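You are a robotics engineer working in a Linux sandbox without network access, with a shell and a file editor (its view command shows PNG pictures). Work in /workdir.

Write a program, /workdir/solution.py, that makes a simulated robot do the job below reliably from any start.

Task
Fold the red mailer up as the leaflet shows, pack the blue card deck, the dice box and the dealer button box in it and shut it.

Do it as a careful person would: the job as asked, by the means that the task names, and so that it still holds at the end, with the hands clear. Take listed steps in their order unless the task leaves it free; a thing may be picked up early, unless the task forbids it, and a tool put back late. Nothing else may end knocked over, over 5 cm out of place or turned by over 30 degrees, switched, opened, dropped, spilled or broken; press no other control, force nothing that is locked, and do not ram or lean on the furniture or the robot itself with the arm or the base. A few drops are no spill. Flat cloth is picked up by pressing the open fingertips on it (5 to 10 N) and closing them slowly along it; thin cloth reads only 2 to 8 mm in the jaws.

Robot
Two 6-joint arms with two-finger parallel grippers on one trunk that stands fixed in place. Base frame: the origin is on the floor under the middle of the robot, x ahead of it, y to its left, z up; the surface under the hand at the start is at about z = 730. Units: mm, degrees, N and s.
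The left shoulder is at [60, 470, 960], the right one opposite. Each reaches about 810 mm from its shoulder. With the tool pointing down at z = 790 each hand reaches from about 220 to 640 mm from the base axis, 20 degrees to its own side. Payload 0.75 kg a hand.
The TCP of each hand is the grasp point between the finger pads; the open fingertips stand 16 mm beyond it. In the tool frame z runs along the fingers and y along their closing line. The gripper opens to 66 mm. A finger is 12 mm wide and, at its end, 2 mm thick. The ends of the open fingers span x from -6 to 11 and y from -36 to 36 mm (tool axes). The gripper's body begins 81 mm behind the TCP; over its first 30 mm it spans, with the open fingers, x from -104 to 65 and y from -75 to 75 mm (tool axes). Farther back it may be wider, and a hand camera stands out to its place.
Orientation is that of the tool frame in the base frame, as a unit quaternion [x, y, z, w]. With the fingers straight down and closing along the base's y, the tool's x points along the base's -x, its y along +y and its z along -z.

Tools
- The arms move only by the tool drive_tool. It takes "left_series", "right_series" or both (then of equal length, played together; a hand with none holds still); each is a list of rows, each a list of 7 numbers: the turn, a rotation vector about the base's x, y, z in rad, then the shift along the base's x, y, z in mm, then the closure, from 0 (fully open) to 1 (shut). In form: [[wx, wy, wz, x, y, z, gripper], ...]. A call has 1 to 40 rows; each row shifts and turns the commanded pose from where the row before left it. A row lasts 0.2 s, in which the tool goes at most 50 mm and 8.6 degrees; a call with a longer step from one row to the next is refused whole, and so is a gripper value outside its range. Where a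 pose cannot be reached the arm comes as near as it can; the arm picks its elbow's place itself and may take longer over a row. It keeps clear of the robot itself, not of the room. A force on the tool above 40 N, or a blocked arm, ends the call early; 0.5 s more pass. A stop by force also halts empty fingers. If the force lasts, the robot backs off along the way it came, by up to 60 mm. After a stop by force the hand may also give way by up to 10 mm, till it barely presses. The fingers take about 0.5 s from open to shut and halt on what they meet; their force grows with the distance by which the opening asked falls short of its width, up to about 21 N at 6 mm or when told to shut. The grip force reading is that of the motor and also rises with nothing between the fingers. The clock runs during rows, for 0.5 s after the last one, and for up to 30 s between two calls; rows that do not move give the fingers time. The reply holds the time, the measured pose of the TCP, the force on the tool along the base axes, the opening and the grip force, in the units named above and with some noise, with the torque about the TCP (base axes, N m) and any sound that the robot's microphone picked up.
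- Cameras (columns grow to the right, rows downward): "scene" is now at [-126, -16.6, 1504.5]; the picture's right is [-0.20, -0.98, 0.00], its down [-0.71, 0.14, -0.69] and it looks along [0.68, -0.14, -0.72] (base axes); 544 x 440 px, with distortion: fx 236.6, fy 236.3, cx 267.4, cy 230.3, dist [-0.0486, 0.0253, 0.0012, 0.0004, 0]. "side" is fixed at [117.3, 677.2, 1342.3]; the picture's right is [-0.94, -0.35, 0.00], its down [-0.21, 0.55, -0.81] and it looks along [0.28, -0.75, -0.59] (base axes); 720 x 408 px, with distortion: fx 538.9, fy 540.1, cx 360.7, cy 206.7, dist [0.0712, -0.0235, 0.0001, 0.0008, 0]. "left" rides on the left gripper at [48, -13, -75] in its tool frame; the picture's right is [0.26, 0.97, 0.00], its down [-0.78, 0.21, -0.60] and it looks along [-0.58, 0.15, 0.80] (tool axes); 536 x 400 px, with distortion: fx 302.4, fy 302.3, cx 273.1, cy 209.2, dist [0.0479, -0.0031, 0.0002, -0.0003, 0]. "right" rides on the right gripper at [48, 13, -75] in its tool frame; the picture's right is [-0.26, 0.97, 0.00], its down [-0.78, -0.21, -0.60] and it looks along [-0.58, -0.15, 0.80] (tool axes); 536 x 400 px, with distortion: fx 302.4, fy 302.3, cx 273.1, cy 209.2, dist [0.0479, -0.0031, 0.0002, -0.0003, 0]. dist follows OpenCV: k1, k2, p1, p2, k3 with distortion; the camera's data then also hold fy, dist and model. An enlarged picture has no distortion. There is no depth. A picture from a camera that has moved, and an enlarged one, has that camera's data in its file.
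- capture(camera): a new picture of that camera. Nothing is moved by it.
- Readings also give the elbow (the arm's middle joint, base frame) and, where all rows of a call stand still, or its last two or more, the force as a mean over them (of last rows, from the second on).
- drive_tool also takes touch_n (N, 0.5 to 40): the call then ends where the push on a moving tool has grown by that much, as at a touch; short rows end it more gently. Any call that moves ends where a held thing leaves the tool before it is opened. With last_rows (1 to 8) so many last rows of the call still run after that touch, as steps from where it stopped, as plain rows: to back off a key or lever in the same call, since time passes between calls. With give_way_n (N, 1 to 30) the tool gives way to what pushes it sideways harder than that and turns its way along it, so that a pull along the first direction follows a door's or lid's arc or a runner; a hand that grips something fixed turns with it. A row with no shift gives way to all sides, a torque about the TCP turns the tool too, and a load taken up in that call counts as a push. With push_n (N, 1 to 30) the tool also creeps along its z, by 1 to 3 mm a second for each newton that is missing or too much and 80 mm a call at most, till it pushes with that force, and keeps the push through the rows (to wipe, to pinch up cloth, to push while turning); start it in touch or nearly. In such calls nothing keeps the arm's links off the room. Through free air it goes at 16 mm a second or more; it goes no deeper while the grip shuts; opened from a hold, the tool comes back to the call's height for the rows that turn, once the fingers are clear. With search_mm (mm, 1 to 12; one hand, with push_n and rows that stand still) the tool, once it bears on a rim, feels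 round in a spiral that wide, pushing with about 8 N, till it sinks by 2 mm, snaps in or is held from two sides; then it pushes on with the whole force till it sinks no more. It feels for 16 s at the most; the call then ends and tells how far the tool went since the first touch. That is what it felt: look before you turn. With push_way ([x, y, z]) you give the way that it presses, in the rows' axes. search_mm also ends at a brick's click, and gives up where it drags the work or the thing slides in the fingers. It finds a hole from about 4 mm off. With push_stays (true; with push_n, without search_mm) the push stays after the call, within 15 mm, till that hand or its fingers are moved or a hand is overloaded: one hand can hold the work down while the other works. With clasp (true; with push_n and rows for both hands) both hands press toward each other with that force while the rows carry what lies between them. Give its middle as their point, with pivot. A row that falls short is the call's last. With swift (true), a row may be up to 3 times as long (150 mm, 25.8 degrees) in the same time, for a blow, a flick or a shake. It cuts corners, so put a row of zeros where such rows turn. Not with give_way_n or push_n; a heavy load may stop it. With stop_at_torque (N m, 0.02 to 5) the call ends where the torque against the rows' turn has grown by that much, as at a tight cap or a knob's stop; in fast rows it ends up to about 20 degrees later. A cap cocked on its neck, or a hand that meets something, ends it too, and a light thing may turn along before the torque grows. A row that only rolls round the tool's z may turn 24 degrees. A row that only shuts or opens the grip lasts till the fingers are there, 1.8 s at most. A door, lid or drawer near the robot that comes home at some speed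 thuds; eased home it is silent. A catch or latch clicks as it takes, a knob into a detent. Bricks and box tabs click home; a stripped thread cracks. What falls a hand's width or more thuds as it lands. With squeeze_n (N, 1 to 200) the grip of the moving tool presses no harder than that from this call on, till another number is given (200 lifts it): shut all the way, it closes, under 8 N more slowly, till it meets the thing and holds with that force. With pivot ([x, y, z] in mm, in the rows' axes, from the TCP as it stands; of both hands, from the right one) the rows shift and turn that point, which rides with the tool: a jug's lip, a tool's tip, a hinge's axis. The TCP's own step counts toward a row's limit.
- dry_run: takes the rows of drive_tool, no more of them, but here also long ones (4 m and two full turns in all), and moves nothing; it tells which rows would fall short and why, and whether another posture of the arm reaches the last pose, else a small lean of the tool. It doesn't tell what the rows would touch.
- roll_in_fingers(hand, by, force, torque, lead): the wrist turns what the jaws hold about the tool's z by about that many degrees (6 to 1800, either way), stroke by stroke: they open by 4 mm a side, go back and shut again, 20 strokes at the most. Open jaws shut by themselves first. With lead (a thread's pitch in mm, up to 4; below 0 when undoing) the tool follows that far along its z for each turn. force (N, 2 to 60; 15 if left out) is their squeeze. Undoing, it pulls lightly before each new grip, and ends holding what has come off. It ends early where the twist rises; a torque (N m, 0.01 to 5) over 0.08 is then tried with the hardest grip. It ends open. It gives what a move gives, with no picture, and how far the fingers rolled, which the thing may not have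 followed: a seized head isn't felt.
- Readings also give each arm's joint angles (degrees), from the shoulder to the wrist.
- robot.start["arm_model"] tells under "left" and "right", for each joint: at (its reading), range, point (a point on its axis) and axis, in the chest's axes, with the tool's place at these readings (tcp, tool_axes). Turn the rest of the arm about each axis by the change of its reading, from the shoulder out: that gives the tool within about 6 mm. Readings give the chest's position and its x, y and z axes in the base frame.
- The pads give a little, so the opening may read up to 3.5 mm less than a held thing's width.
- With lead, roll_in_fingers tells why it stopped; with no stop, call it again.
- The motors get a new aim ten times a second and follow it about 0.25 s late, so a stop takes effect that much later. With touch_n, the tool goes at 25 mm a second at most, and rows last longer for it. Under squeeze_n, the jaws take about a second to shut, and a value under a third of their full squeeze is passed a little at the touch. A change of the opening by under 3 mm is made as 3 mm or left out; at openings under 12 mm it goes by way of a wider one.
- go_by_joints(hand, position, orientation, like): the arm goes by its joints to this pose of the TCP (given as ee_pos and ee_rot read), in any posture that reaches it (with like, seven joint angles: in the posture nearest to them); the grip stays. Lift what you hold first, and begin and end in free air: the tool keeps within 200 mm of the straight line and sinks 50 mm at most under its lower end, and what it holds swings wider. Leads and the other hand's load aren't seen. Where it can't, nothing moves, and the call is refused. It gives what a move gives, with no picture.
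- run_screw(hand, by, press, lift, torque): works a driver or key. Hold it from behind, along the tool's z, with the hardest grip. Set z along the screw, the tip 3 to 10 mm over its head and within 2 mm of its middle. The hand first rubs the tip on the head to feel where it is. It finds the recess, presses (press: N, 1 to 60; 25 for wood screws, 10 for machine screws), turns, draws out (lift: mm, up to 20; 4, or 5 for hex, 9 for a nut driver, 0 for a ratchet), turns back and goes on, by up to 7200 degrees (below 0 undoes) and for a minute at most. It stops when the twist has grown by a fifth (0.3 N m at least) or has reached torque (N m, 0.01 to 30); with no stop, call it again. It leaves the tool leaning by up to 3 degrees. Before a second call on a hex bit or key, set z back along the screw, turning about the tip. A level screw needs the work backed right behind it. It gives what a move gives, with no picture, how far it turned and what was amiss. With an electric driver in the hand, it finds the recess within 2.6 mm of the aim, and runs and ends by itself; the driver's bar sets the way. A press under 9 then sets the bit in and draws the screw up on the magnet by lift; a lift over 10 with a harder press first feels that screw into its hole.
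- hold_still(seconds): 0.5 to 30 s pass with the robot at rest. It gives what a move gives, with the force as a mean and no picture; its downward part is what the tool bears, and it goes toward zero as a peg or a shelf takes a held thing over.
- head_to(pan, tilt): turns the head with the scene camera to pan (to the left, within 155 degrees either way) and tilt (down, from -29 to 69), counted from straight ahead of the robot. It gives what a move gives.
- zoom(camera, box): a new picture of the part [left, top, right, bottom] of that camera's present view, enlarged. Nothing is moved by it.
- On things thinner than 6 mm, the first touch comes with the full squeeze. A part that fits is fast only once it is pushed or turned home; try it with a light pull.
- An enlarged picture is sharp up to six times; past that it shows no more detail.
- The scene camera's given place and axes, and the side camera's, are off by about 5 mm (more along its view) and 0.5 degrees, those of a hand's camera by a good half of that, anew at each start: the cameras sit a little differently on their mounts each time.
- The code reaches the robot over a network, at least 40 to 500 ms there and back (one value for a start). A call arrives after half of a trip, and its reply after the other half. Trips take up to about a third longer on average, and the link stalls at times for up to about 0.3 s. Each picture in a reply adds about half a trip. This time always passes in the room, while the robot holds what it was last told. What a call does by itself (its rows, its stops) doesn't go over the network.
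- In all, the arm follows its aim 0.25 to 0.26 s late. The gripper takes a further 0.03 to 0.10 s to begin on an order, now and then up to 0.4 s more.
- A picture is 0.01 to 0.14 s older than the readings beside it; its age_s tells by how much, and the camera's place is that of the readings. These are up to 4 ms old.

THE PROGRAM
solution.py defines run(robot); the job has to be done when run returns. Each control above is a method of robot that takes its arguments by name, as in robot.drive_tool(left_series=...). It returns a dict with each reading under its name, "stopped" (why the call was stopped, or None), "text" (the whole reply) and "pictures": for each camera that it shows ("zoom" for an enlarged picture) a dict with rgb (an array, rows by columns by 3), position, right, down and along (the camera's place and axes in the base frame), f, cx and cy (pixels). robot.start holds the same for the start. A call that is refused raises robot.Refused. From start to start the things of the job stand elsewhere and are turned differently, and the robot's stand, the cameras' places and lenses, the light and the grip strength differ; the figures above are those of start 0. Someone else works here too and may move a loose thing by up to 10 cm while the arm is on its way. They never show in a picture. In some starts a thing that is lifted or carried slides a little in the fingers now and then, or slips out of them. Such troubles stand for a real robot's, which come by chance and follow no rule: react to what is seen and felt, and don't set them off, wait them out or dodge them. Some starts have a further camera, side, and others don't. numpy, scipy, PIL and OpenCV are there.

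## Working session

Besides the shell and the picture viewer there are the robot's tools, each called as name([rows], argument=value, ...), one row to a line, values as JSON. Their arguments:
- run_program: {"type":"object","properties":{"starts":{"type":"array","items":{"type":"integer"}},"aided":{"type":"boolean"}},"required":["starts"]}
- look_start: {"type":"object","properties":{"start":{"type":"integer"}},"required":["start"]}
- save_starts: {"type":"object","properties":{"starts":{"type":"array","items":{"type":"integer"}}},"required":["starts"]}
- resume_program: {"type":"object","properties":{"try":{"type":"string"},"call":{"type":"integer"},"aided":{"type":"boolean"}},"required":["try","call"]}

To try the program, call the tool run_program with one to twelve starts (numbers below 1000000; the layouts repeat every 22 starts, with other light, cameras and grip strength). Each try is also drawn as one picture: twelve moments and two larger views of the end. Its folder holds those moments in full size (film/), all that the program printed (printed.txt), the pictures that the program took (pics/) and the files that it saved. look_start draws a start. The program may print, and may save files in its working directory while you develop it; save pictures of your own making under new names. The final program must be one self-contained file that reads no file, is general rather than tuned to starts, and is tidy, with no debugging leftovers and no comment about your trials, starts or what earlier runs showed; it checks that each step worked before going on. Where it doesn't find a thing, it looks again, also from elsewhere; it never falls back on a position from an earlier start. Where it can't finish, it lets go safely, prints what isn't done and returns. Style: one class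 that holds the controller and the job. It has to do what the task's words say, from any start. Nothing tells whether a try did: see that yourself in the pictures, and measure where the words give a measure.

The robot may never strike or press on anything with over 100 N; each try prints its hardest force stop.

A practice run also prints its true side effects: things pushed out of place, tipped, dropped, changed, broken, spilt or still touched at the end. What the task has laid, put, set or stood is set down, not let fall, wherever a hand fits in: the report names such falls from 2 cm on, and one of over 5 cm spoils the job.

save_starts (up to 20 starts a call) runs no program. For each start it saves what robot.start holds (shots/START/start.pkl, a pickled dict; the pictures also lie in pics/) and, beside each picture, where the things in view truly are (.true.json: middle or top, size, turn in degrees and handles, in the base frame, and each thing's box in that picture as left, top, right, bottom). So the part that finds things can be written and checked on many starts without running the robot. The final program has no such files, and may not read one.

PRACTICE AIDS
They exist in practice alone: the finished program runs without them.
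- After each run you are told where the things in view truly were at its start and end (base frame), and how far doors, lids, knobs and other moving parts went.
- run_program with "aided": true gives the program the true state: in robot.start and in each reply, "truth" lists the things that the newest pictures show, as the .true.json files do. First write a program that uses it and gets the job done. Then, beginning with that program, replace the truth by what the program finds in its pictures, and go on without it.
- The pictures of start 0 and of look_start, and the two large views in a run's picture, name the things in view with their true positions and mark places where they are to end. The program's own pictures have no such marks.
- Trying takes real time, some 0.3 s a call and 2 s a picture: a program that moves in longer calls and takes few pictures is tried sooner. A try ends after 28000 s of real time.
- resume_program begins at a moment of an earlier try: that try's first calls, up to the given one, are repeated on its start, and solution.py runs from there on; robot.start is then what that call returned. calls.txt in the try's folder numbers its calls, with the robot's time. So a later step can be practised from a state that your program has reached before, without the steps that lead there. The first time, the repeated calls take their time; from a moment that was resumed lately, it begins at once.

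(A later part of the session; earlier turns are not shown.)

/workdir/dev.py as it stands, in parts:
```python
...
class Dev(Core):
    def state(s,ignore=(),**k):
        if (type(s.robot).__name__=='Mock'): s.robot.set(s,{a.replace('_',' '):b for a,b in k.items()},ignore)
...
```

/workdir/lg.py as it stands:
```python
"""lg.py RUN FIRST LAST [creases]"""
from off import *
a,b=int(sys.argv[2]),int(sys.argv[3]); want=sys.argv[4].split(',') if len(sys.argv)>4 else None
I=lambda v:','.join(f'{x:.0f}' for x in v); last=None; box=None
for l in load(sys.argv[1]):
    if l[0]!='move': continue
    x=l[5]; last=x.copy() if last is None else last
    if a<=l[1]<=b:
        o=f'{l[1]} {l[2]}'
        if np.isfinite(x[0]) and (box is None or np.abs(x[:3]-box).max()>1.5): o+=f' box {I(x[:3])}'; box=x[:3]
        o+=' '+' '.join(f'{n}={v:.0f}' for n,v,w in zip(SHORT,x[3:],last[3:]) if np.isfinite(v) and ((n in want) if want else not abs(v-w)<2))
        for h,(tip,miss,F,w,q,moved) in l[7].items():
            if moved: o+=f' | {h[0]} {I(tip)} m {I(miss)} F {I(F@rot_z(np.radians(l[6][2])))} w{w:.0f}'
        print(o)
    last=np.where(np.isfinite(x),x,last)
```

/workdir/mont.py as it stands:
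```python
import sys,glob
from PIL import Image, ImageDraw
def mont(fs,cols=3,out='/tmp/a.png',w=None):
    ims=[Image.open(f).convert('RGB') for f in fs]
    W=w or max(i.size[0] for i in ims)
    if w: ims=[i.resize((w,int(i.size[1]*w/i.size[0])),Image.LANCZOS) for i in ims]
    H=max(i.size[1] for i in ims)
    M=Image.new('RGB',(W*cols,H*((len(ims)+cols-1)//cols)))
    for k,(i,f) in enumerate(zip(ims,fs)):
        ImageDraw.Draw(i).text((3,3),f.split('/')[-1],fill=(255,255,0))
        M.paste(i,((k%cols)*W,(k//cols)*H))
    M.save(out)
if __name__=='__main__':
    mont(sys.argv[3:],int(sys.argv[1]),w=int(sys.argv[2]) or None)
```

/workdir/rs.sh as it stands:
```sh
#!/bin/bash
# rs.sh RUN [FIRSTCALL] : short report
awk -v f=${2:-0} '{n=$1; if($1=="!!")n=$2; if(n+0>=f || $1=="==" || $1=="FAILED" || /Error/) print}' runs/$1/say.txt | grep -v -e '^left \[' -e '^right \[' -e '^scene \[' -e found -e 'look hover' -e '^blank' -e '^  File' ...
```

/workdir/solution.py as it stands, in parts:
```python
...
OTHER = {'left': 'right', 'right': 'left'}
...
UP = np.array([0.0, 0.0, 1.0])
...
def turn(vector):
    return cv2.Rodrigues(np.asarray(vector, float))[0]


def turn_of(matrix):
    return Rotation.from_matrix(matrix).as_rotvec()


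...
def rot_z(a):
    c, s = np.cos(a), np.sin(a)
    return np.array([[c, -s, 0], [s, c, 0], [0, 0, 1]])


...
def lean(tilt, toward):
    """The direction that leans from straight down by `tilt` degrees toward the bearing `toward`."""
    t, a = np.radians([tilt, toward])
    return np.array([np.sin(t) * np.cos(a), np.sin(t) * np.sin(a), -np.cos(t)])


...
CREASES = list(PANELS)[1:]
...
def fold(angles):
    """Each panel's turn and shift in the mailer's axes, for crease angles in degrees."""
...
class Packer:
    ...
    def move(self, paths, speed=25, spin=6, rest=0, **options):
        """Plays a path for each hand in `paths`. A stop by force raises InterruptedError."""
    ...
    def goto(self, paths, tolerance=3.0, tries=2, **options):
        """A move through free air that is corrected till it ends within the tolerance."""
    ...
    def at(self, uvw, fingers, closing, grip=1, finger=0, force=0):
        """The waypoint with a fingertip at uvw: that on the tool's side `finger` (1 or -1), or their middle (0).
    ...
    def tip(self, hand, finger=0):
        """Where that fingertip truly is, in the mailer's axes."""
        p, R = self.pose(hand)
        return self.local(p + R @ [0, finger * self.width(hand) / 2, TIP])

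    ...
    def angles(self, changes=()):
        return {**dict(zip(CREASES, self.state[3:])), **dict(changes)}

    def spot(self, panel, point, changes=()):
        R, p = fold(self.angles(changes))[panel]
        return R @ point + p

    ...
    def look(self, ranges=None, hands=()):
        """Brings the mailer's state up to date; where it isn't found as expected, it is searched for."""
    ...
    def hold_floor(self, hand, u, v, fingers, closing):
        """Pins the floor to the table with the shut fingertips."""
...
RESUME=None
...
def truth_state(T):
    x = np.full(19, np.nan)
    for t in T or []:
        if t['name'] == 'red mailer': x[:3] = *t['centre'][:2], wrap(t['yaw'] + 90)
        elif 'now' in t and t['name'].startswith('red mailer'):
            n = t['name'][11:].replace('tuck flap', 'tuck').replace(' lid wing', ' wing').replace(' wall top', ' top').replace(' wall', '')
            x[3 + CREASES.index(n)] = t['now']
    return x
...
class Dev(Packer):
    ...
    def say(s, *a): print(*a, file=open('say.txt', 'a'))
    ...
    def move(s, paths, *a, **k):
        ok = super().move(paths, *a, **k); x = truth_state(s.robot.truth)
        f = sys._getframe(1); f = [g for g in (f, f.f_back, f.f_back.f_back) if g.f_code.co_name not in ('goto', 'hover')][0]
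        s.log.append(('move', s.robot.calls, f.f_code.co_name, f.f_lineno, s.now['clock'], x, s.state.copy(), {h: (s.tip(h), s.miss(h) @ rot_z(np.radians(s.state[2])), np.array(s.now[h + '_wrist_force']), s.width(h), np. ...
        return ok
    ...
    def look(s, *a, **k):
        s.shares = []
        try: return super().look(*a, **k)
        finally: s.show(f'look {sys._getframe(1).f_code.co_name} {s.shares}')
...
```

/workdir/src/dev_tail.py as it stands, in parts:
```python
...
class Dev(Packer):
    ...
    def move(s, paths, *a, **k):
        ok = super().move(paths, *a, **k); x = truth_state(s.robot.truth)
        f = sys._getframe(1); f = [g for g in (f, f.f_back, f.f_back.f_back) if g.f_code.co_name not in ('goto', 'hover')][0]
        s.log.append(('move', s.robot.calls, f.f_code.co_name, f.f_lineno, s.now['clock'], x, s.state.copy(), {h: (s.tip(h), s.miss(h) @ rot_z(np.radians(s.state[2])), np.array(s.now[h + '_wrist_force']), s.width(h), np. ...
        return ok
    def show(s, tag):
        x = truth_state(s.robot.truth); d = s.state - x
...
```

```bash
cd /workdir && ./rs.sh 052_start7 | head -80; cat off.py mk.py
```

```text
== 0 finding the mailer call 0 real 0
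== 1 clearing the table call 37 real 46
== 2 turning the blank call 89 real 105
 90 t165 turn_blank [0.99] [353.2 55.1 -39. ] err [1.2 1.1 1. ] 
 98 t188 turn_blank [0.98] [302.1 6.5 11.6] err [2.1 1.5 0.6] 
 106 t208 turn_blank [0.95] [343.1 -5.3 60.6] err [1.1 1.7 0.6] 
 114 t225 turn_blank [0.96] [367.3 -12.3 78.7] err [1.3 0.7 0.7] B=1 LW=1
 122 t241 turn_blank [0.99] [356.5 -9.9 82.3] err [0.5 1.1 1.3] B=1 LW=1
 130 t256 turn_blank [0.98] [356.5 -8.8 84.2] err [0.5 1.2 1.2] B=2 LW=2
 138 t271 turn_blank [0.99] [355.9 -10.6 85.3] err [0.9 1.4 0.3] B=2 LW=2
== 3 the front wall call 138 real 170
 139 t271 fold_front [0.99] [355.9 -10.6 85.4] err [0.9 1.4 0.4] B=2 LW=2
 151 t300 crease_flap [0.99] [355.8 -11.1 85.2] err [0.8 0.9 1.2] B=2 LID=-1 LW=2
 160 t321 crease_flap [0.99] [356. -11.1 85. ] err [-0. 0.9 1. ] F=1 B=2 LID=-1 TK=-1 LW=2
 167 t340 crease_flap [0.99] [356.1 -11.2 84.8] err [0.1 0.8 0.8] F=1 B=2 LID=-1 LW=2
 174 t359 crease_flap [0.99] [356.1 -11.1 84.6] err [0.1 0.9 0.6] F=2 B=2 LID=-1 TK=-1 LW=2 RFE=-1
 179 t370 fold_front [0.99] [356.1 -10.9 84.6] err [0.1 1.1 0.6] F=2 B=2 LID=-1 TK=-1 LW=2
 191 t399 crease_flap [0.99] [356.4 -11.1 84.5] err [0.4 0.9 0.5] F=2 B=2 LID=-1 TK=-1 LW=2 RFE=-1
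 200 t420 crease_flap [0.99] [356.6 -11. 84.4] err [0.6 1. 0.4] F=1 B=2 LID=-1 TK=-1 LW=2 RFE=-1
 209 t441 crease_flap [1.0] [356.6 -11. 84.3] err [0.6 1. 0.3] F=1 B=2 LID=-1 TK=-1 LW=2 RFE=-1
 216 t460 crease_flap [0.99] [357.1 -10.7 84. ] err [0.1 0.3 1. ] F=1 B=2 LID=-1 TK=-1 LW=2 RFE=-1
 221 t471 fold_front [0.99] [357.1 -10.4 84. ] err [0.1 1.6 1. ] F=2 B=2 LID=-1 TK=-1 LW=2 RFE=-1
 232 t498 crease_flap [0.99] [357.5 -11. 83.9] err [0.5 1. 0.9] F=1 B=2 LID=-2 TK=-1 LW=2 RFE=-1
 240 t518 crease_flap [0.99] [357.7 -11.2 83.8] err [0.7 0.8 0.8] F=1 B=2 LID=-2 TK=-1 LW=2 RFE=-1
 249 t540 crease_flap [0.99] [357.7 -11.1 83.7] err [0.7 0.9 0.7] F=1 B=2 LID=-2 TK=-1 LW=2 RFE=-1
 258 t561 crease_flap [0.99] [357.7 -11.2 83.6] err [0.7 0.8 0.6] F=2 B=2 LID=-2 TK=-1 LW=2 RFE=-1
 263 t571 fold_front [0.99] [358. -11.3 83.6] err [1. 0.7 0.6] F=1 B=2 LID=-2 TK=-1 LW=2 RFE=-1
 274 t598 crease_flap [0.99] [357.9 -11.5 83.5] err [-0.1 0.5 0.5] F=2 B=2 LID=-2 TK=-1 LW=2 RFE=-1
 281 t617 crease_flap [0.99] [358. -11.8 83.5] err [-0. 1.2 0.5] F=3 B=3(+3) LID=-2 TK=-1 LW=2 RFE=-1
 288 t636 crease_flap [0.96] [358.5 -12.3 83.4] err [0.5 0.7 0.4] F=11 B=3(+3) LID=-2 TK=-1 LW=2 RFE=-1
 306 t672 fold_front [0.96] [358.5 -12. 83.2] err [0.5 1. 0.2] F=81 B=2 LID=-2 TK=-1 LFE=-27 LW=2 RFE=-26
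== 4 the back wall call 306 real 399
 307 t672 fold_back [0.96] [358.5 -11.8 83.2] err [0.5 1.2 0.2] F=81 B=2 LID=-2 TK=-1 LFE=-27 LW=2 RFE=-26
 319 t710 crease_flap [0.99] [358. -18.4 82.4] err [1. 1.6 0.4] F=51 B=2 LID=-2 TK=-1 LFE=-5 LW=2 RFE=-26(-20)
 326 t730 crease_flap [0.98] [358.8 -19.2 81.9] err [0.8 0.8 0.9] F=51 B=2 LID=-2 LFE=-5 LW=2 RFE=-26(-20)
 333 t750 crease_flap [0.97] [359.1 -19.9 81.7] err [1.1 1.1 0.7] F=51 B=2 LID=-1 LFE=-5 LW=2 RFE=-26(-20)
 342 t772 crease_flap [0.97] [359.7 -20.3 81.4] err [0.7 1.7 0.4] F=51 B=2 LFE=-6 LW=2 RFE=-26(-20)
 347 t785 fold_back [0.95] [359.9 -19.5 81.4] err [0.9 1.5 0.4] F=65 B=1 LFE=-12 LW=1 RFE=-13
 359 t822 crease_flap [0.98] [360.3 -19.8 81.2] err [1.3 1.2 1.2] F=47 B=1 TK=-1 LFE=-4 LW=1 RFE=-5
 366 t842 crease_flap [0.98] [360.7 -20.3 80.9] err [0.7 1.7 0.9] F=47 B=1 LFE=-5 LW=1 RFE=-5
 374 t864 crease_flap [0.98] [361.4 -20.8 80.6] err [1.4 1.2 0.6] F=47 B=1 LFE=-4 LW=1 RFE=-5
 381 t884 crease_flap [0.98] [361.7 -21.1 80.4] err [1.7 1.9 0.4] F=47 B=1 TK=-1 LFE=-4 LW=1 RFE=-5
 386 t897 fold_back [0.95] [361.6 -20.7 80.4] err [1.6 1.3 0.4] F=65 TK=-2 LFE=-12 LW=1 RFE=-11
 401 t937 crease_flap [0.98] [362. -21.6 79.9] err [1. 1.4 0.9] F=47 TK=-1 LFE=-5 LW=1 RFE=-5
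 408 t958 crease_flap [0.99] [362.7 -22.2 79.7] err [1.7 1.8 0.7] F=47 LFE=-4 LW=1 RFE=-5
 417 t980 crease_flap [0.99] [362.8 -22.9 79.4] err [1.8 1.1 0.4] F=47 LFE=-4 LW=1 RFE=-5
 424 t1000 crease_flap [0.99] [363.2 -23.6 79. ] err [1.2 1.4 1. ] F=47 LFE=-4 LW=1 RFE=-5
 429 t1013 fold_back [0.96] [363.3 -22.6 79. ] err [1.3 1.4 1. ] F=65 TK=-1 LFE=-12 LBE=1 LW=1 RFE=-12
 438 t1035 fold_back [0.95] [354.3 -9.3 88.6] err [1.3 1.7 0.6] F=80 TK=-2 LFE=-16 LBE=1 LW=1 RFE=-16
 450 t1070 crease_flap [0.98] [355.5 -10.6 88.2] err [1.5 1.4 0.2] F=48 LFE=-5 LBE=1 LW=1 RFE=-5
 457 t1090 crease_flap [0.98] [356. -11.4 87.7] err [1. 1.6 0.7] F=47 TK=-2 LFE=-4 LBE=1 LW=1 RFE=-5
 464 t1110 crease_flap [0.98] [356.6 -11.7 87.5] err [1.6 1.3 0.5] F=47 LFE=-4 LBE=1 LW=1 RFE=-5
 471 t1130 crease_flap [0.98] [357.2 -12.1 87.2] err [1.2 1.9 0.2] F=47 TK=25 LFE=-4 LBE=1 LW=1 RFE=-5
 476 t1143 fold_back [0.95] [356.7 -11.8 87.2] err [0.7 1.2 0.2] F=65 TK=25 LFE=-12 LBE=1 LW=1 RFE=-12
 488 t1178 fold_back [0.9] [357.3 -11.2 87. ] err [1.3 1.8 0. ] F=47(-3) B=34 TK=28 LFE=-5 LBE=1 LW=1 RFE=-4
 499 t1209 fold_back [0.87] [358.5 -12.3 87.2] err [2.5 0.7 0.2] F=65 B=69 LID=-9 TK=28 LFE=-14 LBE=-6 LW=1 RFE=-14 RBE=-8
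== 5 turning the mailer back call 499 real 754
 500 t1209 square_up [0.87] [358.6 -12.3 87.2] err [2.6 0.7 0.2] F=65 B=69 LID=-9 TK=28 LFE=-14 LBE=-7 LW=1 RFE=-14 RBE=-8
 509 t1232 square_up [0.94] [359. 1. 0.2] err [2. 1. 0.2] F=81 B=67 LID=-10 TK=28 LFE=-16 LBE=-8 LW=1 RFE=-15 RBE=-9
== 6 the ears call 509 real 765
 510 t1232 fold_ears [0.94] [359.1 1.1 0.2] err [2.1 1.1 0.2] F=81 B=67 LID=-10 TK=28 LFE=-16 LBE=-7 LW=1 RFE=-15 RBE=-9
 526 t1284 fold_ears [0.94] [359.5 2.1 0.2] err [2.5 1.1 0.2] F=71 B=54 LID=-6 TK=25 LFE=86 LBE=84(+3) LW=1 RFE=-15 RBE=-10(-3)
 543 t1337 fold_ears [0.93] [359.5 1.3 0.2] err [2.5 1.3 0.2] F=70 B=54 LID=-5 TK=24 LFE=86 LBE=83 LW=1 RFE=84 RBE=84
== 7 the right wall call 543 real 829
 544 t1337 roll_side [0.93] [359.5 1.4 0.3] err [2.5 1.4 0.3] F=70 B=54 LID=-5 TK=24 LFE=86 LBE=83 LW=1 RFE=84 RBE=84
 560 t1386 crease_flap [0.92] [360.2 1.5 0.5] err [2.2 1.5 0.5] F=82 B=54 LID=-6(+3) TK=25 LFE=85 LBE=81 LW=1 RFE=84 RBE=84 RI=8
 568 t1409 roll_side [0.91] [360.4 1. 0.5] err [2.4 1. 0.5] F=81 B=54 LID=-6(+3) TK=24 LFE=86 LBE=84 LW=1 RFE=84 RBE=84 RO=37 RT=3 RI=16(+3)
 573 t1422 roll_side [0.91] [360.4 1.9 0.9] err [2.4 0.9 0.9] F=81 B=88 LID=-5 TK=27 LFE=85 LBE=81 LW=1 RFE=84 RBE=84 RO=34 RT=2 RI=18(+5)
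 !! 578 bend_knee 1244 ['stopped in row 11 (right hand): the held thing left the tool; the commanded pose is now the measured one']
 600 t1492 roll_side [0.91] [364.1 -2.6 5.9] err [2.1 0.4 0.9] F=81 B=71 LID=-8 TK=26 LFE=85 LBE=81 LW=1 RFE=80 RBE=82 RO=47 RT=82(+38) RI=26(-40)
 614 t1522 roll_side [0.94] [364.2 -2.6 6. ] err [2.2 0.4 1. ] F=81 B=71 LID=-8 TK=28 LFE=85 LBE=82 LW=1 RFE=80(-4) RBE=81 RO=47 RT=78(+34) RI=34(-32)
 621 t1538 roll_side [0.91] [362.4 -2.4 6.1] err [2.4 0.6 0.1] F=81 B=88 LID=-6 TK=25 LFE=84 LBE=81 LW=1 RFE=81(-3) RBE=81 RO=47 RT=75(+32) RI=36(-30)
 !! 626 bend_knee 1244 ['stopped in row 11 (right hand): the force on the tool passed its limit at 40 N (the readings are from after the stop); the commanded pose is now the measured one']
 631 t1572 roll_side [0.89] [362.3 12.4 5.3] err [2.3 0.4 0.3] F=81 B=71 LID=-8 TK=24 LFE=85 LBE=81 LW=1 RFE=82 RBE=84 RO=51 RT=72(+28) RI=36(-30)
 645 t1603 roll_side [0.93] [362.4 12.5 5.4] err [2.4 1.5 0.4] F=82 B=70 LID=-8 TK=25 LFE=85 LBE=82 LW=1 RFE=81(-3) RBE=82 RO=49 RT=72(+28) RI=41(-25)
 651 t1618 roll_side [0.91] [359.9 12.4 5.5] err [1.9 0.4 0.5] F=81 B=88 LID=-5 TK=23 LFE=84 LBE=81 LW=1 RFE=81(-3) RBE=82 RO=49 RT=71(+26) RI=40(-26)
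 !! 657 latch_side 1252 ['stopped in row 8 (right hand): the force on the tool passed its limit at 40 N (the readings are from after the stop); the commanded pose is now the measured one']
 662 t1655 roll_side [0.87] [362.4 14.3 5. ] err [2.4 1.3 1. ] F=82 B=71 LID=-9 TK=24 LFE=85 LBE=82 RFE=80(-4) RBE=83 RO=51 RT=69(+24) RI=42(-25)
 676 t1685 roll_side [0.93] [362.6 14.3 5. ] err [2.6 1.3 1. ] F=82 B=70 LID=-8 TK=25 LFE=85 LBE=82 RFE=80(-4) RBE=83 RW=1 RO=50 RT=69(+25) RI=45(-22)
 681 t1700 roll_side [0.91] [362.7 13.9 5.8] err [2.7 0.9 0.8] F=81 B=88 LID=-5 TK=22 LFE=85 LBE=81 RFE=80(-4) RBE=83 RW=1 RO=50 RT=70(+25) RI=42(-25)
"""Offline tools: replay of logged views."""
import glob,pickle,sys,time
RESUME=LAST=None
exec(compile(''.join(open(f).read() for f in sorted(glob.glob('/workdir/src/?_*.py')))+open('/workdir/src/dev_tail.py').read(),'solution.py','exec'))
def load(run): return pickle.load(open(f'/workdir/runs/{run}/log.pkl','rb'))
def job_at(l,errors=None):
    s=Packer.__new__(Packer); s.__dict__.update(pickle.loads(l[4])); s.now=l[5]
    if errors is not None: s.errors=errors
    return s
def view_of(l,errors=None):
    s=job_at(l,errors); return s,s.view(l[2],dict(l[3],rgb=cv2.imdecode(l[3]['rgb'],1)[...,::-1]))
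def views(run): return {l[1]:l for l in load(run) if l[0]=='view'}
def overlay(v,x=None,tag='',k=2):
    im=v['rgb'].clip(0,255).astype('u1')[...,::-1].copy(); im=cv2.resize(im,None,fx=k,fy=k,interpolation=cv2.INTER_CUBIC)
    c=cv2.resize((v['clear']>.5).astype('u1'),None,fx=k,fy=k,interpolation=cv2.INTER_NEAREST); cv2.drawContours(im,cv2.findContours(c,cv2.RETR_LIST,cv2.CHAIN_APPROX_NONE)[0],-1,(255,120,0),1)
    if x is not None:
        _,at,_,seen=draw_mailer(v,x); pc,tg,nm,_=match_edges(v,x,1,4); P=lambda p:tuple(np.round(np.clip(p,-9e3,9e3)*k+(k-1)/2).astype(int).tolist())
        for p in project(v,at[seen]): cv2.circle(im,P(p),1,(0,255,255),-1)
        for p in tg: cv2.circle(im,P(p),1,(0,255,0),-1)
    cv2.putText(im,str(tag),(8,28),0,1,(255,255,255),2)
    return im
def sheet(ims,cols=3,w=600):
    H=int(w*.82); out=np.zeros((H*((len(ims)+cols-1)//cols),w*cols,3),'u1')
    for i,im in enumerate(ims):
        im=cv2.resize(im,(w,min(H,int(im.shape[0]*w/im.shape[1]))),interpolation=cv2.INTER_AREA); out[i//cols*H:][:im.shape[0],i%cols*w:][:,:w]=im
    cv2.imwrite('/tmp/a.png',out)
if __name__=='__main__':
    V=views(sys.argv[1]); ims=[]
    for c in sys.argv[2:]:
        l=V[int(c)]; s,v=view_of(l); nxt=[m for m in load(sys.argv[1]) if m[0]=='move' and m[1]>int(c)]
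        ims.append(overlay(v,nxt[0][6] if nxt else s.state,c))
    sheet(ims,min(3,len(ims)),600 if len(ims)>2 else 800)
"""mk.py final | mk.py dev [LAST] | mk.py RUN STAGE [LAST]"""
import sys,pickle,glob
a=sys.argv[1:]; text=''.join(open(f).read() for f in sorted(glob.glob('src/?_*.py')))
if a[0]!='final':
    res=None
    if a[0]!='dev':
        l=[l for l in pickle.load(open(f'runs/{a[0]}/log.pkl','rb')) if l[0]=='stage' and l[2]==int(a[1])][0]; res=(l[2],l[1],l[3]); print('call',l[1],'clock',l[4]); a=a[1:]
    text+=f'\nRESUME={res!r}\nLAST={int(a[1]) if len(a)>1 else None}\n'+open('src/dev_tail.py').read()
open('solution.py','w').write(text)
```

```bash
cd /workdir && python off.py 052_start3 471 487 501 && python lg.py 052_start7 140 290 F | grep -e lift_edge -e hold_floor | cut -c1-120 | head -70
```

```text
140 hold_floor box 355,-12,85 F=0 | l 4,-27,117 m 0,1,2 F 7,6,2 w0
142 hold_floor F=0 | l 4,-29,16 m -0,-1,1 F 7,7,4 w0
143 hold_floor F=0 | l 5,-29,-1 m 1,-1,-4 F 10,9,26 w0
144 lift_edge F=0 | r -100,27,39 m 1,-3,1 F 2,-1,3 w66
145 lift_edge F=0 | r -101,28,11 m -0,-2,-0 F -0,-2,3 w66
146 lift_edge F=0 | r -101,30,10 m -0,0,-1 F 6,-4,-3 w66
147 lift_edge F=0 | r -92,33,0 m 1,3,-3 F -10,2,6 w66
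148 lift_edge F=0 | r -73,37,30 m 8,7,-2 F -7,3,2 w66
149 lift_edge F=0 | r -112,29,72 m -2,-1,0 F 9,-4,-3 w66
152 lift_edge F=0 | r -102,31,38 m -1,1,-0 F 2,-1,4 w66
153 lift_edge F=0 | r -99,31,12 m 1,1,0 F 1,-1,4 w66
154 lift_edge F=0 | r -101,29,11 m -1,-1,-1 F -1,1,2 w66
155 lift_edge F=0 | r -102,29,10 m -2,-1,-1 F 4,-3,-2 w66
156 lift_edge F=0 | r -92,32,1 m 1,2,-3 F -16,4,5 w66
157 lift_edge F=0 | r -70,36,31 m 11,6,-1 F -11,4,2 w66
158 lift_edge F=0 | r -109,28,73 m 2,-2,1 F 9,-5,-4 w66
161 lift_edge F=0 | r -98,30,41 m 2,0,2 F 1,-1,3 w66
162 lift_edge F=0 | r -100,30,11 m 0,-0,-1 F 2,-1,3 w66
163 lift_edge F=0 | r -92,33,0 m 1,3,-3 F -11,2,6 w66
164 lift_edge F=0 | r -71,38,30 m 10,8,-2 F -11,5,2 w66
165 lift_edge F=0 | r -111,30,71 m -1,-0,-1 F 8,-6,-3 w66
168 lift_edge F=0 | r -101,31,39 m -0,1,0 F 2,-1,3 w66
169 lift_edge F=0 | r -100,30,11 m 1,0,-0 F 0,-1,4 w66
170 lift_edge F=0 | r -91,31,1 m 2,1,-3 F -14,4,5 w66
171 lift_edge F=0 | r -70,37,29 m 11,8,-2 F -11,4,2 w66
172 lift_edge F=0 | r -111,29,72 m -0,-1,-0 F 8,-4,-4 w66
180 hold_floor F=0 | l 5,-27,115 m 1,1,-0 F 7,8,2 w0
182 hold_floor F=0 | l 1,-29,15 m -3,-1,-0 F 6,8,4 w0
183 hold_floor F=0 | l 4,-29,-0 m 0,-1,-3 F 1,-0,22 w0
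184 lift_edge F=0 | r -100,30,39 m 1,-0,1 F 2,-2,4 w66
185 lift_edge F=0 | r -102,31,10 m -1,1,-1 F -2,0,3 w66
186 lift_edge F=0 | r -100,31,11 m 0,0,-1 F 6,-3,-5 w66
187 lift_edge F=0 | r -92,30,0 m 1,0,-3 F -9,2,7 w66
188 lift_edge F=0 | r -73,34,31 m 8,5,-0 F -12,5,2 w66
189 lift_edge F=0 | r -111,28,74 m -0,-2,2 F 9,-5,-4 w66
192 lift_edge F=0 | r -100,29,40 m 1,-1,2 F 1,-2,4 w66
193 lift_edge F=0 | r -102,32,10 m -1,2,-2 F -3,1,3 w66
194 lift_edge F=0 | r -101,29,10 m -1,-0,-2 F -1,-1,-5 w66
195 lift_edge F=0 | r -98,29,14 m 2,-1,2 F 7,-4,-5 w66
196 lift_edge F=0 | r -92,32,1 m 1,2,-3 F -15,6,6 w66
197 lift_edge F=0 | r -71,35,31 m 10,5,-0 F -11,5,2 w66
198 lift_edge F=0 | r -111,27,73 m -1,-2,1 F 9,-4,-2 w66
201 lift_edge F=0 | r -100,31,40 m 1,1,2 F 2,-1,4 w66
202 lift_edge F=0 | r -102,27,11 m -1,-2,-0 F 2,-1,2 w66
203 lift_edge F=0 | r -103,31,10 m -2,1,-2 F -7,3,3 w66
204 lift_edge F=0 | r -98,29,12 m 3,-1,0 F -1,-1,-5 w66
205 lift_edge F=0 | r -92,33,-0 m 1,3,-3 F -13,5,4 w66
206 lift_edge F=0 | r -72,36,30 m 9,6,-2 F -10,5,3 w66
207 lift_edge F=0 | r -112,29,72 m -1,-1,-0 F 10,-4,-3 w66
210 lift_edge F=0 | r -101,31,39 m -0,1,1 F 1,-0,4 w66
211 lift_edge F=0 | r -100,31,11 m 0,1,-0 F 2,-1,3 w66
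212 lift_edge box 357,-11,83 F=0 | r -91,30,1 m 2,0,-2 F -10,3,7 w66
213 lift_edge F=0 | r -70,36,29 m 11,6,-2 F -10,4,2 w66
214 lift_edge F=0 | r -113,28,71 m -2,-2,-1 F 9,-5,-4 w66
222 hold_floor F=0 | l 7,-29,115 m 3,-1,-0 F 7,8,2 w0
224 hold_floor F=0 | l 4,-28,14 m -0,-0,-1 F 7,6,4 w0
225 hold_floor F=0 | l 4,-27,-1 m -0,1,-4 F 8,8,22 w0
226 lift_edge F=0 | r -102,29,39 m -1,-1,0 F 1,-1,4 w66
227 lift_edge F=0 | r -101,29,11 m -0,-1,-0 F 1,-2,4 w66
228 lift_edge F=0 | r -92,32,-0 m 0,2,-4 F -14,4,7 w66
229 lift_edge F=0 | r -73,36,29 m 8,6,-2 F -11,4,2 w66
230 lift_edge F=0 | r -111,29,71 m -1,-1,-0 F 8,-5,-3 w66
233 lift_edge F=0 | r -100,31,38 m 0,1,-0 F 1,-1,3 w66
234 lift_edge F=0 | r -102,31,11 m -2,1,-0 F -1,1,3 w66
235 lift_edge F=0 | r -100,30,10 m 0,0,-1 F 2,-0,0 w66
236 lift_edge F=0 | r -91,29,1 m 1,-1,-2 F -10,2,6 w66
237 lift_edge F=0 | r -70,34,29 m 10,4,-2 F -11,5,2 w66
238 lift_edge F=0 | r -111,27,72 m -0,-3,-0 F 9,-4,-3 w66
241 lift_edge F=0 | r -99,30,40 m 2,0,1 F 1,-0,4 w66
242 lift_edge F=0 | r -102,29,11 m -1,-1,-1 F 2,-1,3 w66
```

View /tmp/a.png

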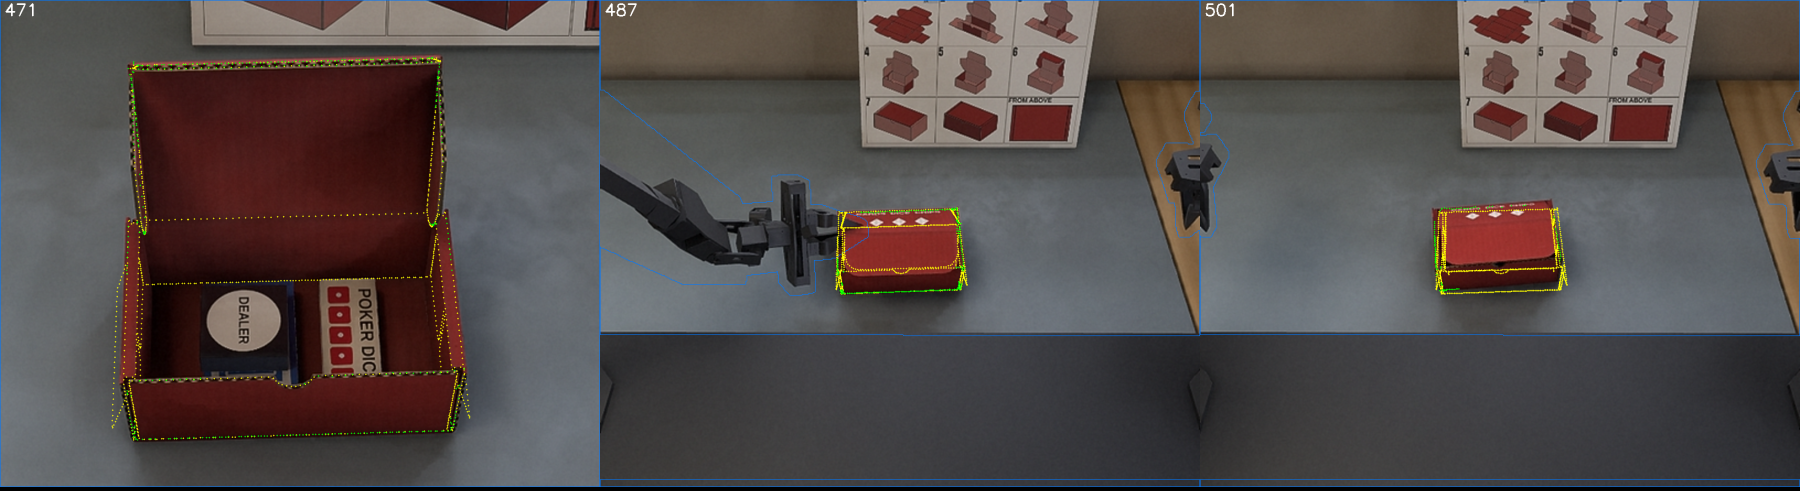

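```bash
cd /workdir
cat > xp.py <<'E'
"""xp.py RUN STAGE FILE : dev build resumed at a stage, with FILE's experiment(s) run instead of the plan"""
import sys,subprocess
subprocess.run(['python','mk.py',*sys.argv[1:3]])
open('solution.py','a').write('\n'+open(sys.argv[3]).read()+'''
def run(robot):
    s = Dev(robot); first, s.robot.calls, blob = RESUME; s.__dict__.update(pickle.loads(blob))
    try: experiment(s)
    except Exception: s.say(traceback.format_exc()[-700:])
    pickle.dump(s.log, open('log.pkl', 'wb'))
''')
E
mkdir -p x && cat > x/l1.py <<'E'
def tr(s, c): return truth_state(s.robot.truth)[3 + CREASES.index(c)]
def trial(s, hand, panel, edge, tilt=5, push=9, roll=0, yaw=0, follow=0.55, down=8, angles=(2,4,7,10,13), brace=0):
    edge = np.array([*edge, 0.0]); out = np.sign(edge) * (np.abs(edge) == np.abs(edge).max())
    T0 = rot_z(np.radians(yaw)) @ turn(out * np.radians(roll))
    fingers, closing = T0 @ (-UP - out * np.tan(np.radians(tilt))), T0 @ (np.abs(out) * [1, -1, 0])
    side = np.sign(out @ closing); H = OTHER[hand]
    def pad(place, force=0, T=np.eye(3)): return s.at(place, T @ fingers, T @ closing, 0, side, force)
    flat = s.spot(panel, edge) * [1, 1, 0] + UP / 2
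    s.goto({hand: [pad(flat + 7 * out + 8 * UP)]}, 2)
    M = rot_z(np.radians(s.state[2]))
    s.move({hand: [pad(flat + 6 * out), pad(flat + 6 * out, down), pad(flat, down), pad(flat - out, -push * out - down * UP)], H: [(*s.aim[H], None, M @ out * push * brace - 24 * UP)]}, speed=2.5, rest=1)
    def rep():
        F = np.array(s.now[hand + '_wrist_force']) @ M; t = s.tip(hand, side)
        return f'[{tr(s, panel):.1f} u{t @ out:.1f} w{t[2]:.1f} F{F @ out:.0f},{F[2]:.0f}]'
    o = rep()
    for a in angles:
        R, p = fold(s.angles({panel: a}))[panel]; T = turn(turn_of(R) * follow)
        s.move({hand: [pad(R @ (edge - out - UP) + p, -push * R @ out, T)]}, speed=2.5, rest=1); o += rep()
    s.move({hand: [pad(R @ (edge + 6 * out) + p, 0, T), pad(flat + 9 * out + 20 * UP)], H: [(*s.aim[H], None, 24)]}, speed=7)
    s.say(f't{tilt} p{push} r{roll} y{yaw} d{down}', o, f'rest {tr(s, panel):.1f}', truth_state(s.robot.truth)[:3])
def experiment(s):
    s.look(); s.hold_floor('left', 4, -28, lean(38, 175), (0, 1, 0))
    s.move({'right': [s.at((-100, 30, 80), -UP, (1, 0, 0), 0)]})
    for k in (dict(), dict(tilt=0), dict(tilt=-5), dict(tilt=-10), dict(tilt=12), dict(push=16, brace=.6), dict(tilt=-5, push=16, brace=.6), dict(roll=6), dict(roll=-6), dict(yaw=10), dict(yaw=-10), dict(down=16)):
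        trial(s, 'right', 'front', (-126.4, 30), **k)
E
python xp.py 052_start7 3 x/l1.py
```

```text
call 138 clock 271.0
```

resume_program(try="052_start7", call=138, aided=true)

```text
start 7: the program ran to its end; ended at 326 s after 36 calls; force stops 1, the hardest at 40 N; side effects: mo box is still touched; mo box front is still touched; picture: runs/053_start7/film.png
truly, at the start (base frame, mm): red mailer middle [352.0, 54.0, 731.0], turned -130.0 degrees; blue card deck middle [563.0, 269.0, 739.0], turned 141.0 degrees; red mailer inside top [355.0, 51.0, 733.0], turned -130.0 degrees; dice box middle [571.0, -299.0, 739.0], turned -64.0 degrees; dealer button box middle [320.0, -342.0, 738.0], turned 137.0 degrees; red mailer right lid wing middle [423.0, -150.0, 731.0], turned to 0.0 degrees (shut 90.0, open 0.0); red mailer right back ear middle [345.0, -98.0, 731.0], turned to 0.0 degrees (shut 90.0, open 0.0); red mailer front wall middle [280.0, 113.0, 731.0], turned to 0.0 degrees (shut 90.0, open 0.0); red mailer right front ear middle [204.0, 19.0, 731.0], turned to -0.0 degrees (shut 90.0, open 0.0); red mailer right outer wall middle [268.0, -48.0, 731.0], turned to -0.0 degrees (shut 90.0, open 0.0); red mailer right inner wall middle [220.0, -106.0, 731.0], turned to 0.0 degrees (shut 90.0, open 0.0); red mailer right wall top middle [244.0, -77.0, 731.0], turned to 0.0 degrees (shut 90.0, open 0.0); red mailer back wall middle [424.0, -6.0, 731.0], turned to -0.0 degrees (shut 90.0, open 0.0); red mailer left front ear middle [359.0, 206.0, 731.0], turned to -0.0 degrees (shut 90.0, open 0.0); red mailer left outer wall middle [436.0, 156.0, 731.0], turned to -0.0 degrees (shut 90.0, open 0.0); red mailer lid middle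 [494.0, -64.0, 731.0], turned to -0.0 degrees (shut 90.0, open 0.0)
truly, at the end (base frame, mm): red mailer middle [356.0, -11.0, 731.0], turned -6.0 degrees; blue card deck middle [543.0, 397.0, 739.0], turned 90.0 degrees; red mailer inside top [357.0, -7.0, 733.0], turned -6.0 degrees; dice box middle [536.0, -349.0, 739.0], turned -1.0 degrees; dealer button box middle [534.0, -469.0, 738.0], turned 180.0 degrees; red mailer front wall middle [347.0, -103.0, 731.0], turned to 0.0 degrees (shut 90.0, open 0.0); red mailer back wall middle [366.0, 82.0, 732.0], turned to 0.0 degrees (shut 90.0, open 0.0); red mailer left front ear middle [226.0, -89.0, 732.0], turned to 0.1 degrees (shut 90.0, open 0.0); red mailer right outer wall middle [488.0, -24.0, 732.0], turned to 0.3 degrees (shut 90.0, open 0.0); red mailer right back ear middle [486.0, 68.0, 732.0], turned to 0.3 degrees (shut 90.0, open 0.0); red mailer right front ear middle [467.0, -114.0, 732.0], turned to 0.1 degrees (shut 90.0, open 0.0); red mailer right wall top middle [525.0, -28.0, 732.0], turned to -0.0 degrees (shut 90.0, open 0.0); red mailer left outer wall middle [225.0, 3.0, 732.0], turned to 0.0 degrees (shut 90.0, open 0.0); red mailer left back ear middle [245.0, 93.0, 732.0], turned to 0.3 degrees (shut 90.0, open 0.0); red mailer lid middle [376.0, 173.0, 732.0], turned to -0.0 degrees (shut 90.0, open 0.0); red mailer left wall top middle [187.0, 7.0, 732.0], turned to 0.2 degrees (shut 90.0, open 0.0)
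truly, parts that move: red mailer right lid wing turns from 90 (shut) to 0 (open) degrees: 0 at the start, 0 to 0.4 on the way, 0.4 at the end; red mailer right back ear turns from 90 (shut) to 0 (open) degrees: 0 at the start, -0.1 to 0.3 on the way, 0.3 at the end; red mailer front wall turns from 90 (shut) to 0 (open) degrees: 0 at the start, 0 to 10.2 on the way, 0 at the end; red mailer right front ear turns from 90 (shut) to 0 (open) degrees: -0 at the start, -0 to 0.1 on the way, 0.1 at the end; red mailer right outer wall turns from 90 (shut) to 0 (open) degrees: -0 at the start, -0 to 0.3 on the way, 0.3 at the end; red mailer right inner wall turns from 90 (shut) to 0 (open) degrees: 0 at the start, 0 to 0 on the way, -0 at the end; red mailer right wall top turns from 90 (shut) to 0 (open) degrees: 0 at the start, 0 to 0 on the way, -0 at the end; red mailer back wall turns from 90 (shut) to 0 (open) degrees: -0 at the start, -0.1 to -0 on the way, 0 at the end
```

```bash
cd /workdir && cat runs/053_start7/say.txt | cut -c1-260
```

```text
 139 t271 look experiment [0.99] [355.9 -10.6  85.4] err [0.9 1.4 0.4] B=2 LW=2
 141 t276 look hover [0.99] [355.7 -10.7  85.3] err [0.7 1.3 0.3] B=2 LW=2
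t5 p9 r0 y0 d8 [0.1 u124.2 w-2.5 F14,5][1.9 u124.0 w-0.5 F14,0][4.8 u124.4 w2.8 F16,0][8.3 u123.8 w7.2 F17,2][10.2 u123.3 w9.5 F16,1][0.0 u109.9 w18.1 F9,2] rest 0.0 [355. -11.  84.]
t0 p9 r0 y0 d8 [0.0 u120.4 w0.8 F11,8][0.0 u111.1 w5.3 F7,0][0.0 u110.8 w9.0 F8,3][0.0 u111.1 w12.3 F9,3][0.0 u112.1 w14.1 F8,2][0.0 u110.6 w17.5 F10,2] rest 0.0 [355. -11.  84.]
t-5 p9 r0 y0 d8 [0.0 u129.2 w7.1 F23,26][0.0 u113.1 w6.4 F9,3][0.0 u112.1 w7.6 F9,2][0.0 u111.8 w10.8 F10,3][0.0 u112.0 w13.0 F10,3][0.0 u111.2 w16.6 F9,2] rest 0.0 [356. -11.  84.]
  !! 174 trial 1602 ['stopped in row 4 (right hand): the force on the tool passed its limit at 40 N (the readings are from after the stop); the commanded pose is now the measured one']
k)
    ~~~~~^^^^^^^^^^^^^^^^^^^^^^^^^^^^^^^^^^^^^^^^
  File "solution.py", line 1602, in trial
    s.move({hand: [pad(flat + 6 * out), pad(flat + 6 * out, down), pad(flat, down), pad(flat - out, -push * out - down * UP)], H: [(*s.aim[H], None, M @ out * push * brace - 24 * UP)]}, speed=2.5, rest=1)
    ~~~~~~^^^^^^^^^^^^^^^^^^^^^^^^^^^^^^^^^^^^^^^^^^^^^^^^^^^^^^^^^^^^^^^^^^^^^^^^^^^^^^^^^^^^^^^^^^^^^^^^^^^^^^^^^^^^^^^^^^^^^^^^^^^^^^^^^^^^^^^^^^^^^^^^^^^^^^^^^^^^^^^^^^^^^^^^^^^^^^^^^^^^^^^^^^^^^^^^^^
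  File "solution.py", line 1552, in move
    ok = super().move(paths, *a, **k); x = truth_state(s.robot.truth)
  File "solution.py", line 532, in move
    raise InterruptedError
InterruptedError
```

```bash
cd /workdir && sed -i 's/^    for k in (dict(), .*/    for k in (dict(tilt=8), dict(tilt=12), dict(tilt=20), dict(tilt=8, push=15, brace=.6), dict(tilt=12, push=15, brace=.6), dict(tilt=20, push=15, brace=.6), dict(tilt=8, roll=6), dict(tilt=8, roll=-6), dict(tilt=8, yaw=10), dict(tilt=8, yaw=-10), dict(tilt=8, down=16)):/' x/l1.py && python xp.py 052_start7 3 x/l1.py
```

```text
call 138 clock 271.0
```

resume_program(try="052_start7", call=138, aided=true)

```text
start 7: the program ran to its end; ended at 313 s after 25 calls; force stops 1, the hardest at 40 N; side effects: mo box is still touched; mo box front is still touched; picture: runs/054_start7/film.png
truly, at the start (base frame, mm): red mailer middle [352.0, 54.0, 731.0], turned -130.0 degrees; blue card deck middle [563.0, 269.0, 739.0], turned 141.0 degrees; red mailer inside top [355.0, 51.0, 733.0], turned -130.0 degrees; dice box middle [571.0, -299.0, 739.0], turned -64.0 degrees; dealer button box middle [320.0, -342.0, 738.0], turned 137.0 degrees; red mailer right lid wing middle [423.0, -150.0, 731.0], turned to 0.0 degrees (shut 90.0, open 0.0); red mailer right back ear middle [345.0, -98.0, 731.0], turned to 0.0 degrees (shut 90.0, open 0.0); red mailer front wall middle [280.0, 113.0, 731.0], turned to 0.0 degrees (shut 90.0, open 0.0); red mailer right front ear middle [204.0, 19.0, 731.0], turned to -0.0 degrees (shut 90.0, open 0.0); red mailer right outer wall middle [268.0, -48.0, 731.0], turned to -0.0 degrees (shut 90.0, open 0.0); red mailer right inner wall middle [220.0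, -106.0, 731.0], turned to 0.0 degrees (shut 90.0, open 0.0); red mailer right wall top middle [244.0, -77.0, 731.0], turned to 0.0 degrees (shut 90.0, open 0.0); red mailer back wall middle [424.0, -6.0, 731.0], turned to -0.0 degrees (shut 90.0, open 0.0); red mailer left front ear middle [359.0, 206.0, 731.0], turned to -0.0 degrees (shut 90.0, open 0.0); red mailer left outer wall middle [436.0, 156.0, 731.0], turned to -0.0 degrees (shut 90.0, open 0.0); red mailer lid middle [494.0, -64.0, 731.0], turned to -0.0 degrees (shut 90.0, open 0.0)
truly, at the end (base frame, mm): red mailer middle [357.0, -12.0, 731.0], turned -6.0 degrees; blue card deck middle [543.0, 397.0, 739.0], turned 90.0 degrees; red mailer inside top [357.0, -8.0, 733.0], turned -6.0 degrees; dice box middle [536.0, -349.0, 739.0], turned -1.0 degrees; dealer button box middle [534.0, -469.0, 738.0], turned 180.0 degrees; red mailer front wall middle [347.0, -104.0, 732.0], turned to 0.1 degrees (shut 90.0, open 0.0); red mailer back wall middle [367.0, 81.0, 732.0], turned to 0.0 degrees (shut 90.0, open 0.0); red mailer left front ear middle [226.0, -90.0, 732.0], turned to 0.1 degrees (shut 90.0, open 0.0); red mailer right outer wall middle [488.0, -26.0, 732.0], turned to 0.4 degrees (shut 90.0, open 0.0); red mailer right back ear middle [487.0, 67.0, 732.0], turned to 0.3 degrees (shut 90.0, open 0.0); red mailer right front ear middle [468.0, -116.0, 732.0], turned to 0.1 degrees (shut 90.0, open 0.0); red mailer left outer wall middle [225.0, 2.0, 732.0], turned to 0.1 degrees (shut 90.0, open 0.0); red mailer right wall top middle [526.0, -30.0, 732.0], turned to -0.0 degrees (shut 90.0, open 0.0); red mailer left back ear middle [246.0, 92.0, 732.0], turned to 0.3 degrees (shut 90.0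, open 0.0); red mailer left wall top middle [188.0, 6.0, 732.0], turned to 0.1 degrees (shut 90.0, open 0.0); red mailer lid middle [376.0, 172.0, 732.0], turned to -0.0 degrees (shut 90.0, open 0.0)
truly, parts that move: red mailer right lid wing turns from 90 (shut) to 0 (open) degrees: 0 at the start, 0 to 0.4 on the way, 0.4 at the end; red mailer right back ear turns from 90 (shut) to 0 (open) degrees: 0 at the start, 0 to 0.3 on the way, 0.3 at the end; red mailer front wall turns from 90 (shut) to 0 (open) degrees: 0 at the start, 0 to 9.9 on the way, 0.1 at the end; red mailer right front ear turns from 90 (shut) to 0 (open) degrees: -0 at the start, -0 to 0.1 on the way, 0.1 at the end; red mailer right outer wall turns from 90 (shut) to 0 (open) degrees: -0 at the start, -0 to 0.4 on the way, 0.4 at the end; red mailer right inner wall turns from 90 (shut) to 0 (open) degrees: 0 at the start, 0 to 0 on the way, -0 at the end; red mailer right wall top turns from 90 (shut) to 0 (open) degrees: 0 at the start, 0 to 0 on the way, -0 at the end; red mailer back wall turns from 90 (shut) to 0 (open) degrees: -0 at the start, -0 to -0 on the way, 0 at the end
```

```bash
cd /workdir && cat runs/054_start7/say.txt | cut -c1-220
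```

```text
 139 t271 look experiment [0.99] [355.9 -10.6  85.4] err [0.9 1.4 0.4] B=2 LW=2
 141 t276 look hover [0.99] [355.7 -10.7  85.3] err [0.7 1.3 0.3] B=2 LW=2
t8 p9 r0 y0 d8 [0.0 u125.0 w-2.4 F11,4][2.6 u124.0 w1.2 F12,1][5.2 u124.6 w4.3 F15,1][8.2 u123.4 w7.9 F16,0][0.0 u112.7 w14.4 F7,2][0.0 u111.6 w18.8 F8,3] rest 0.0 [355. -12.  84.]
t12 p9 r0 y0 d8 [0.0 u124.4 w-2.1 F6,9][0.6 u124.6 w-1.5 F12,-1][2.7 u124.4 w1.2 F13,-0][6.6 u123.9 w6.1 F14,1][9.9 u123.8 w9.4 F15,1][0.0 u112.1 w15.4 F7,1] rest 0.0 [355. -12.  84.]
  !! 163 trial 1602 ['stopped in row 12 (left hand): the force on the tool passed its limit at 40 N (the readings are from after the stop); the commanded pose is now the measured one']
k)
    ~~~~~^^^^^^^^^^^^^^^^^^^^^^^^^^^^^^^^^^^^^^^^
  File "solution.py", line 1602, in trial
    s.move({hand: [pad(flat + 6 * out), pad(flat + 6 * out, down), pad(flat, down), pad(flat - out, -push * out - down * UP)], H: [(*s.aim[H], None, M @ out * push * brace - 24 * UP)]}, speed=2.5, rest=1)
    ~~~~~~^^^^^^^^^^^^^^^^^^^^^^^^^^^^^^^^^^^^^^^^^^^^^^^^^^^^^^^^^^^^^^^^^^^^^^^^^^^^^^^^^^^^^^^^^^^^^^^^^^^^^^^^^^^^^^^^^^^^^^^^^^^^^^^^^^^^^^^^^^^^^^^^^^^^^^^^^^^^^^^^^^^^^^^^^^^^^^^^^^^^^^^^^^^^^^^^^^
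  File "solution.py", line 1552, in move
    ok = super().move(paths, *a, **k); x = truth_state(s.robot.truth)
  File "solution.py", line 532, in move
    raise InterruptedError
InterruptedError
```

```bash
cd /workdir && python lg.py 054_start7 142 170 F | grep '| l' | cut -c1-160; tail -3 runs/054_start7/calls.txt | cut -c1-600
```

```text
142 hold_floor box 355,-12,85 F=0 | l 4,-29,16 m 0,-1,1 F 5,7,4 w0
143 hold_floor F=0 | l 3,-28,0 m -1,0,-3 F 6,6,25 w0
147 trial F=0 | l 4,-29,-1 m -0,-1,-4 F 7,6,26 w0 | r -92,32,2 m 0,2,-3 F -11,4,4 w66
153 trial F=0 | l 4,-28,-0 m -0,-0,-4 F 6,6,24 w0 | r -103,30,25 m -0,0,0 F 8,-5,-4 w66
155 trial F=0 | l 4,-28,-0 m -0,-0,-4 F 6,5,25 w0 | r -92,31,5 m 1,1,-3 F -6,-1,9 w66
161 trial F=0 | l 4,-28,-0 m -0,-0,-3 F 5,4,24 w0 | r -104,29,27 m -0,-1,-0 F 8,-4,-4 w66
161 308.7 s drive_tool
162 309.8 s drive_tool
163 313.2 s drive_tool
```

```bash
cd /workdir && python - <<'E'
t=open('src/dev_tail.py').read()
t=t.replace("""        ok = super().move(paths, *a, **k); x = truth_state(s.robot.truth)
        f = sys._getframe(1);""","""        try: return super().move(paths, *a, **k)
        finally: s.note(paths)
    def note(s, paths):
        x = truth_state(s.robot.truth)
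        f = sys._getframe(2);""").replace("        return ok\n","")
open('src/dev_tail.py','w').write(t)
E
ls runs/054_start7/film; python mont.py 2 700 $(ls runs/054_start7/film/*.png | tail -2)
```

```text
00_271s.png
01_271s.png
02_286s.png
03_286s.png
04_286s.png
05_286s.png
06_302s.png
07_302s.png
08_302s.png
09_302s.png
10_313s.png
11_313s.png
```

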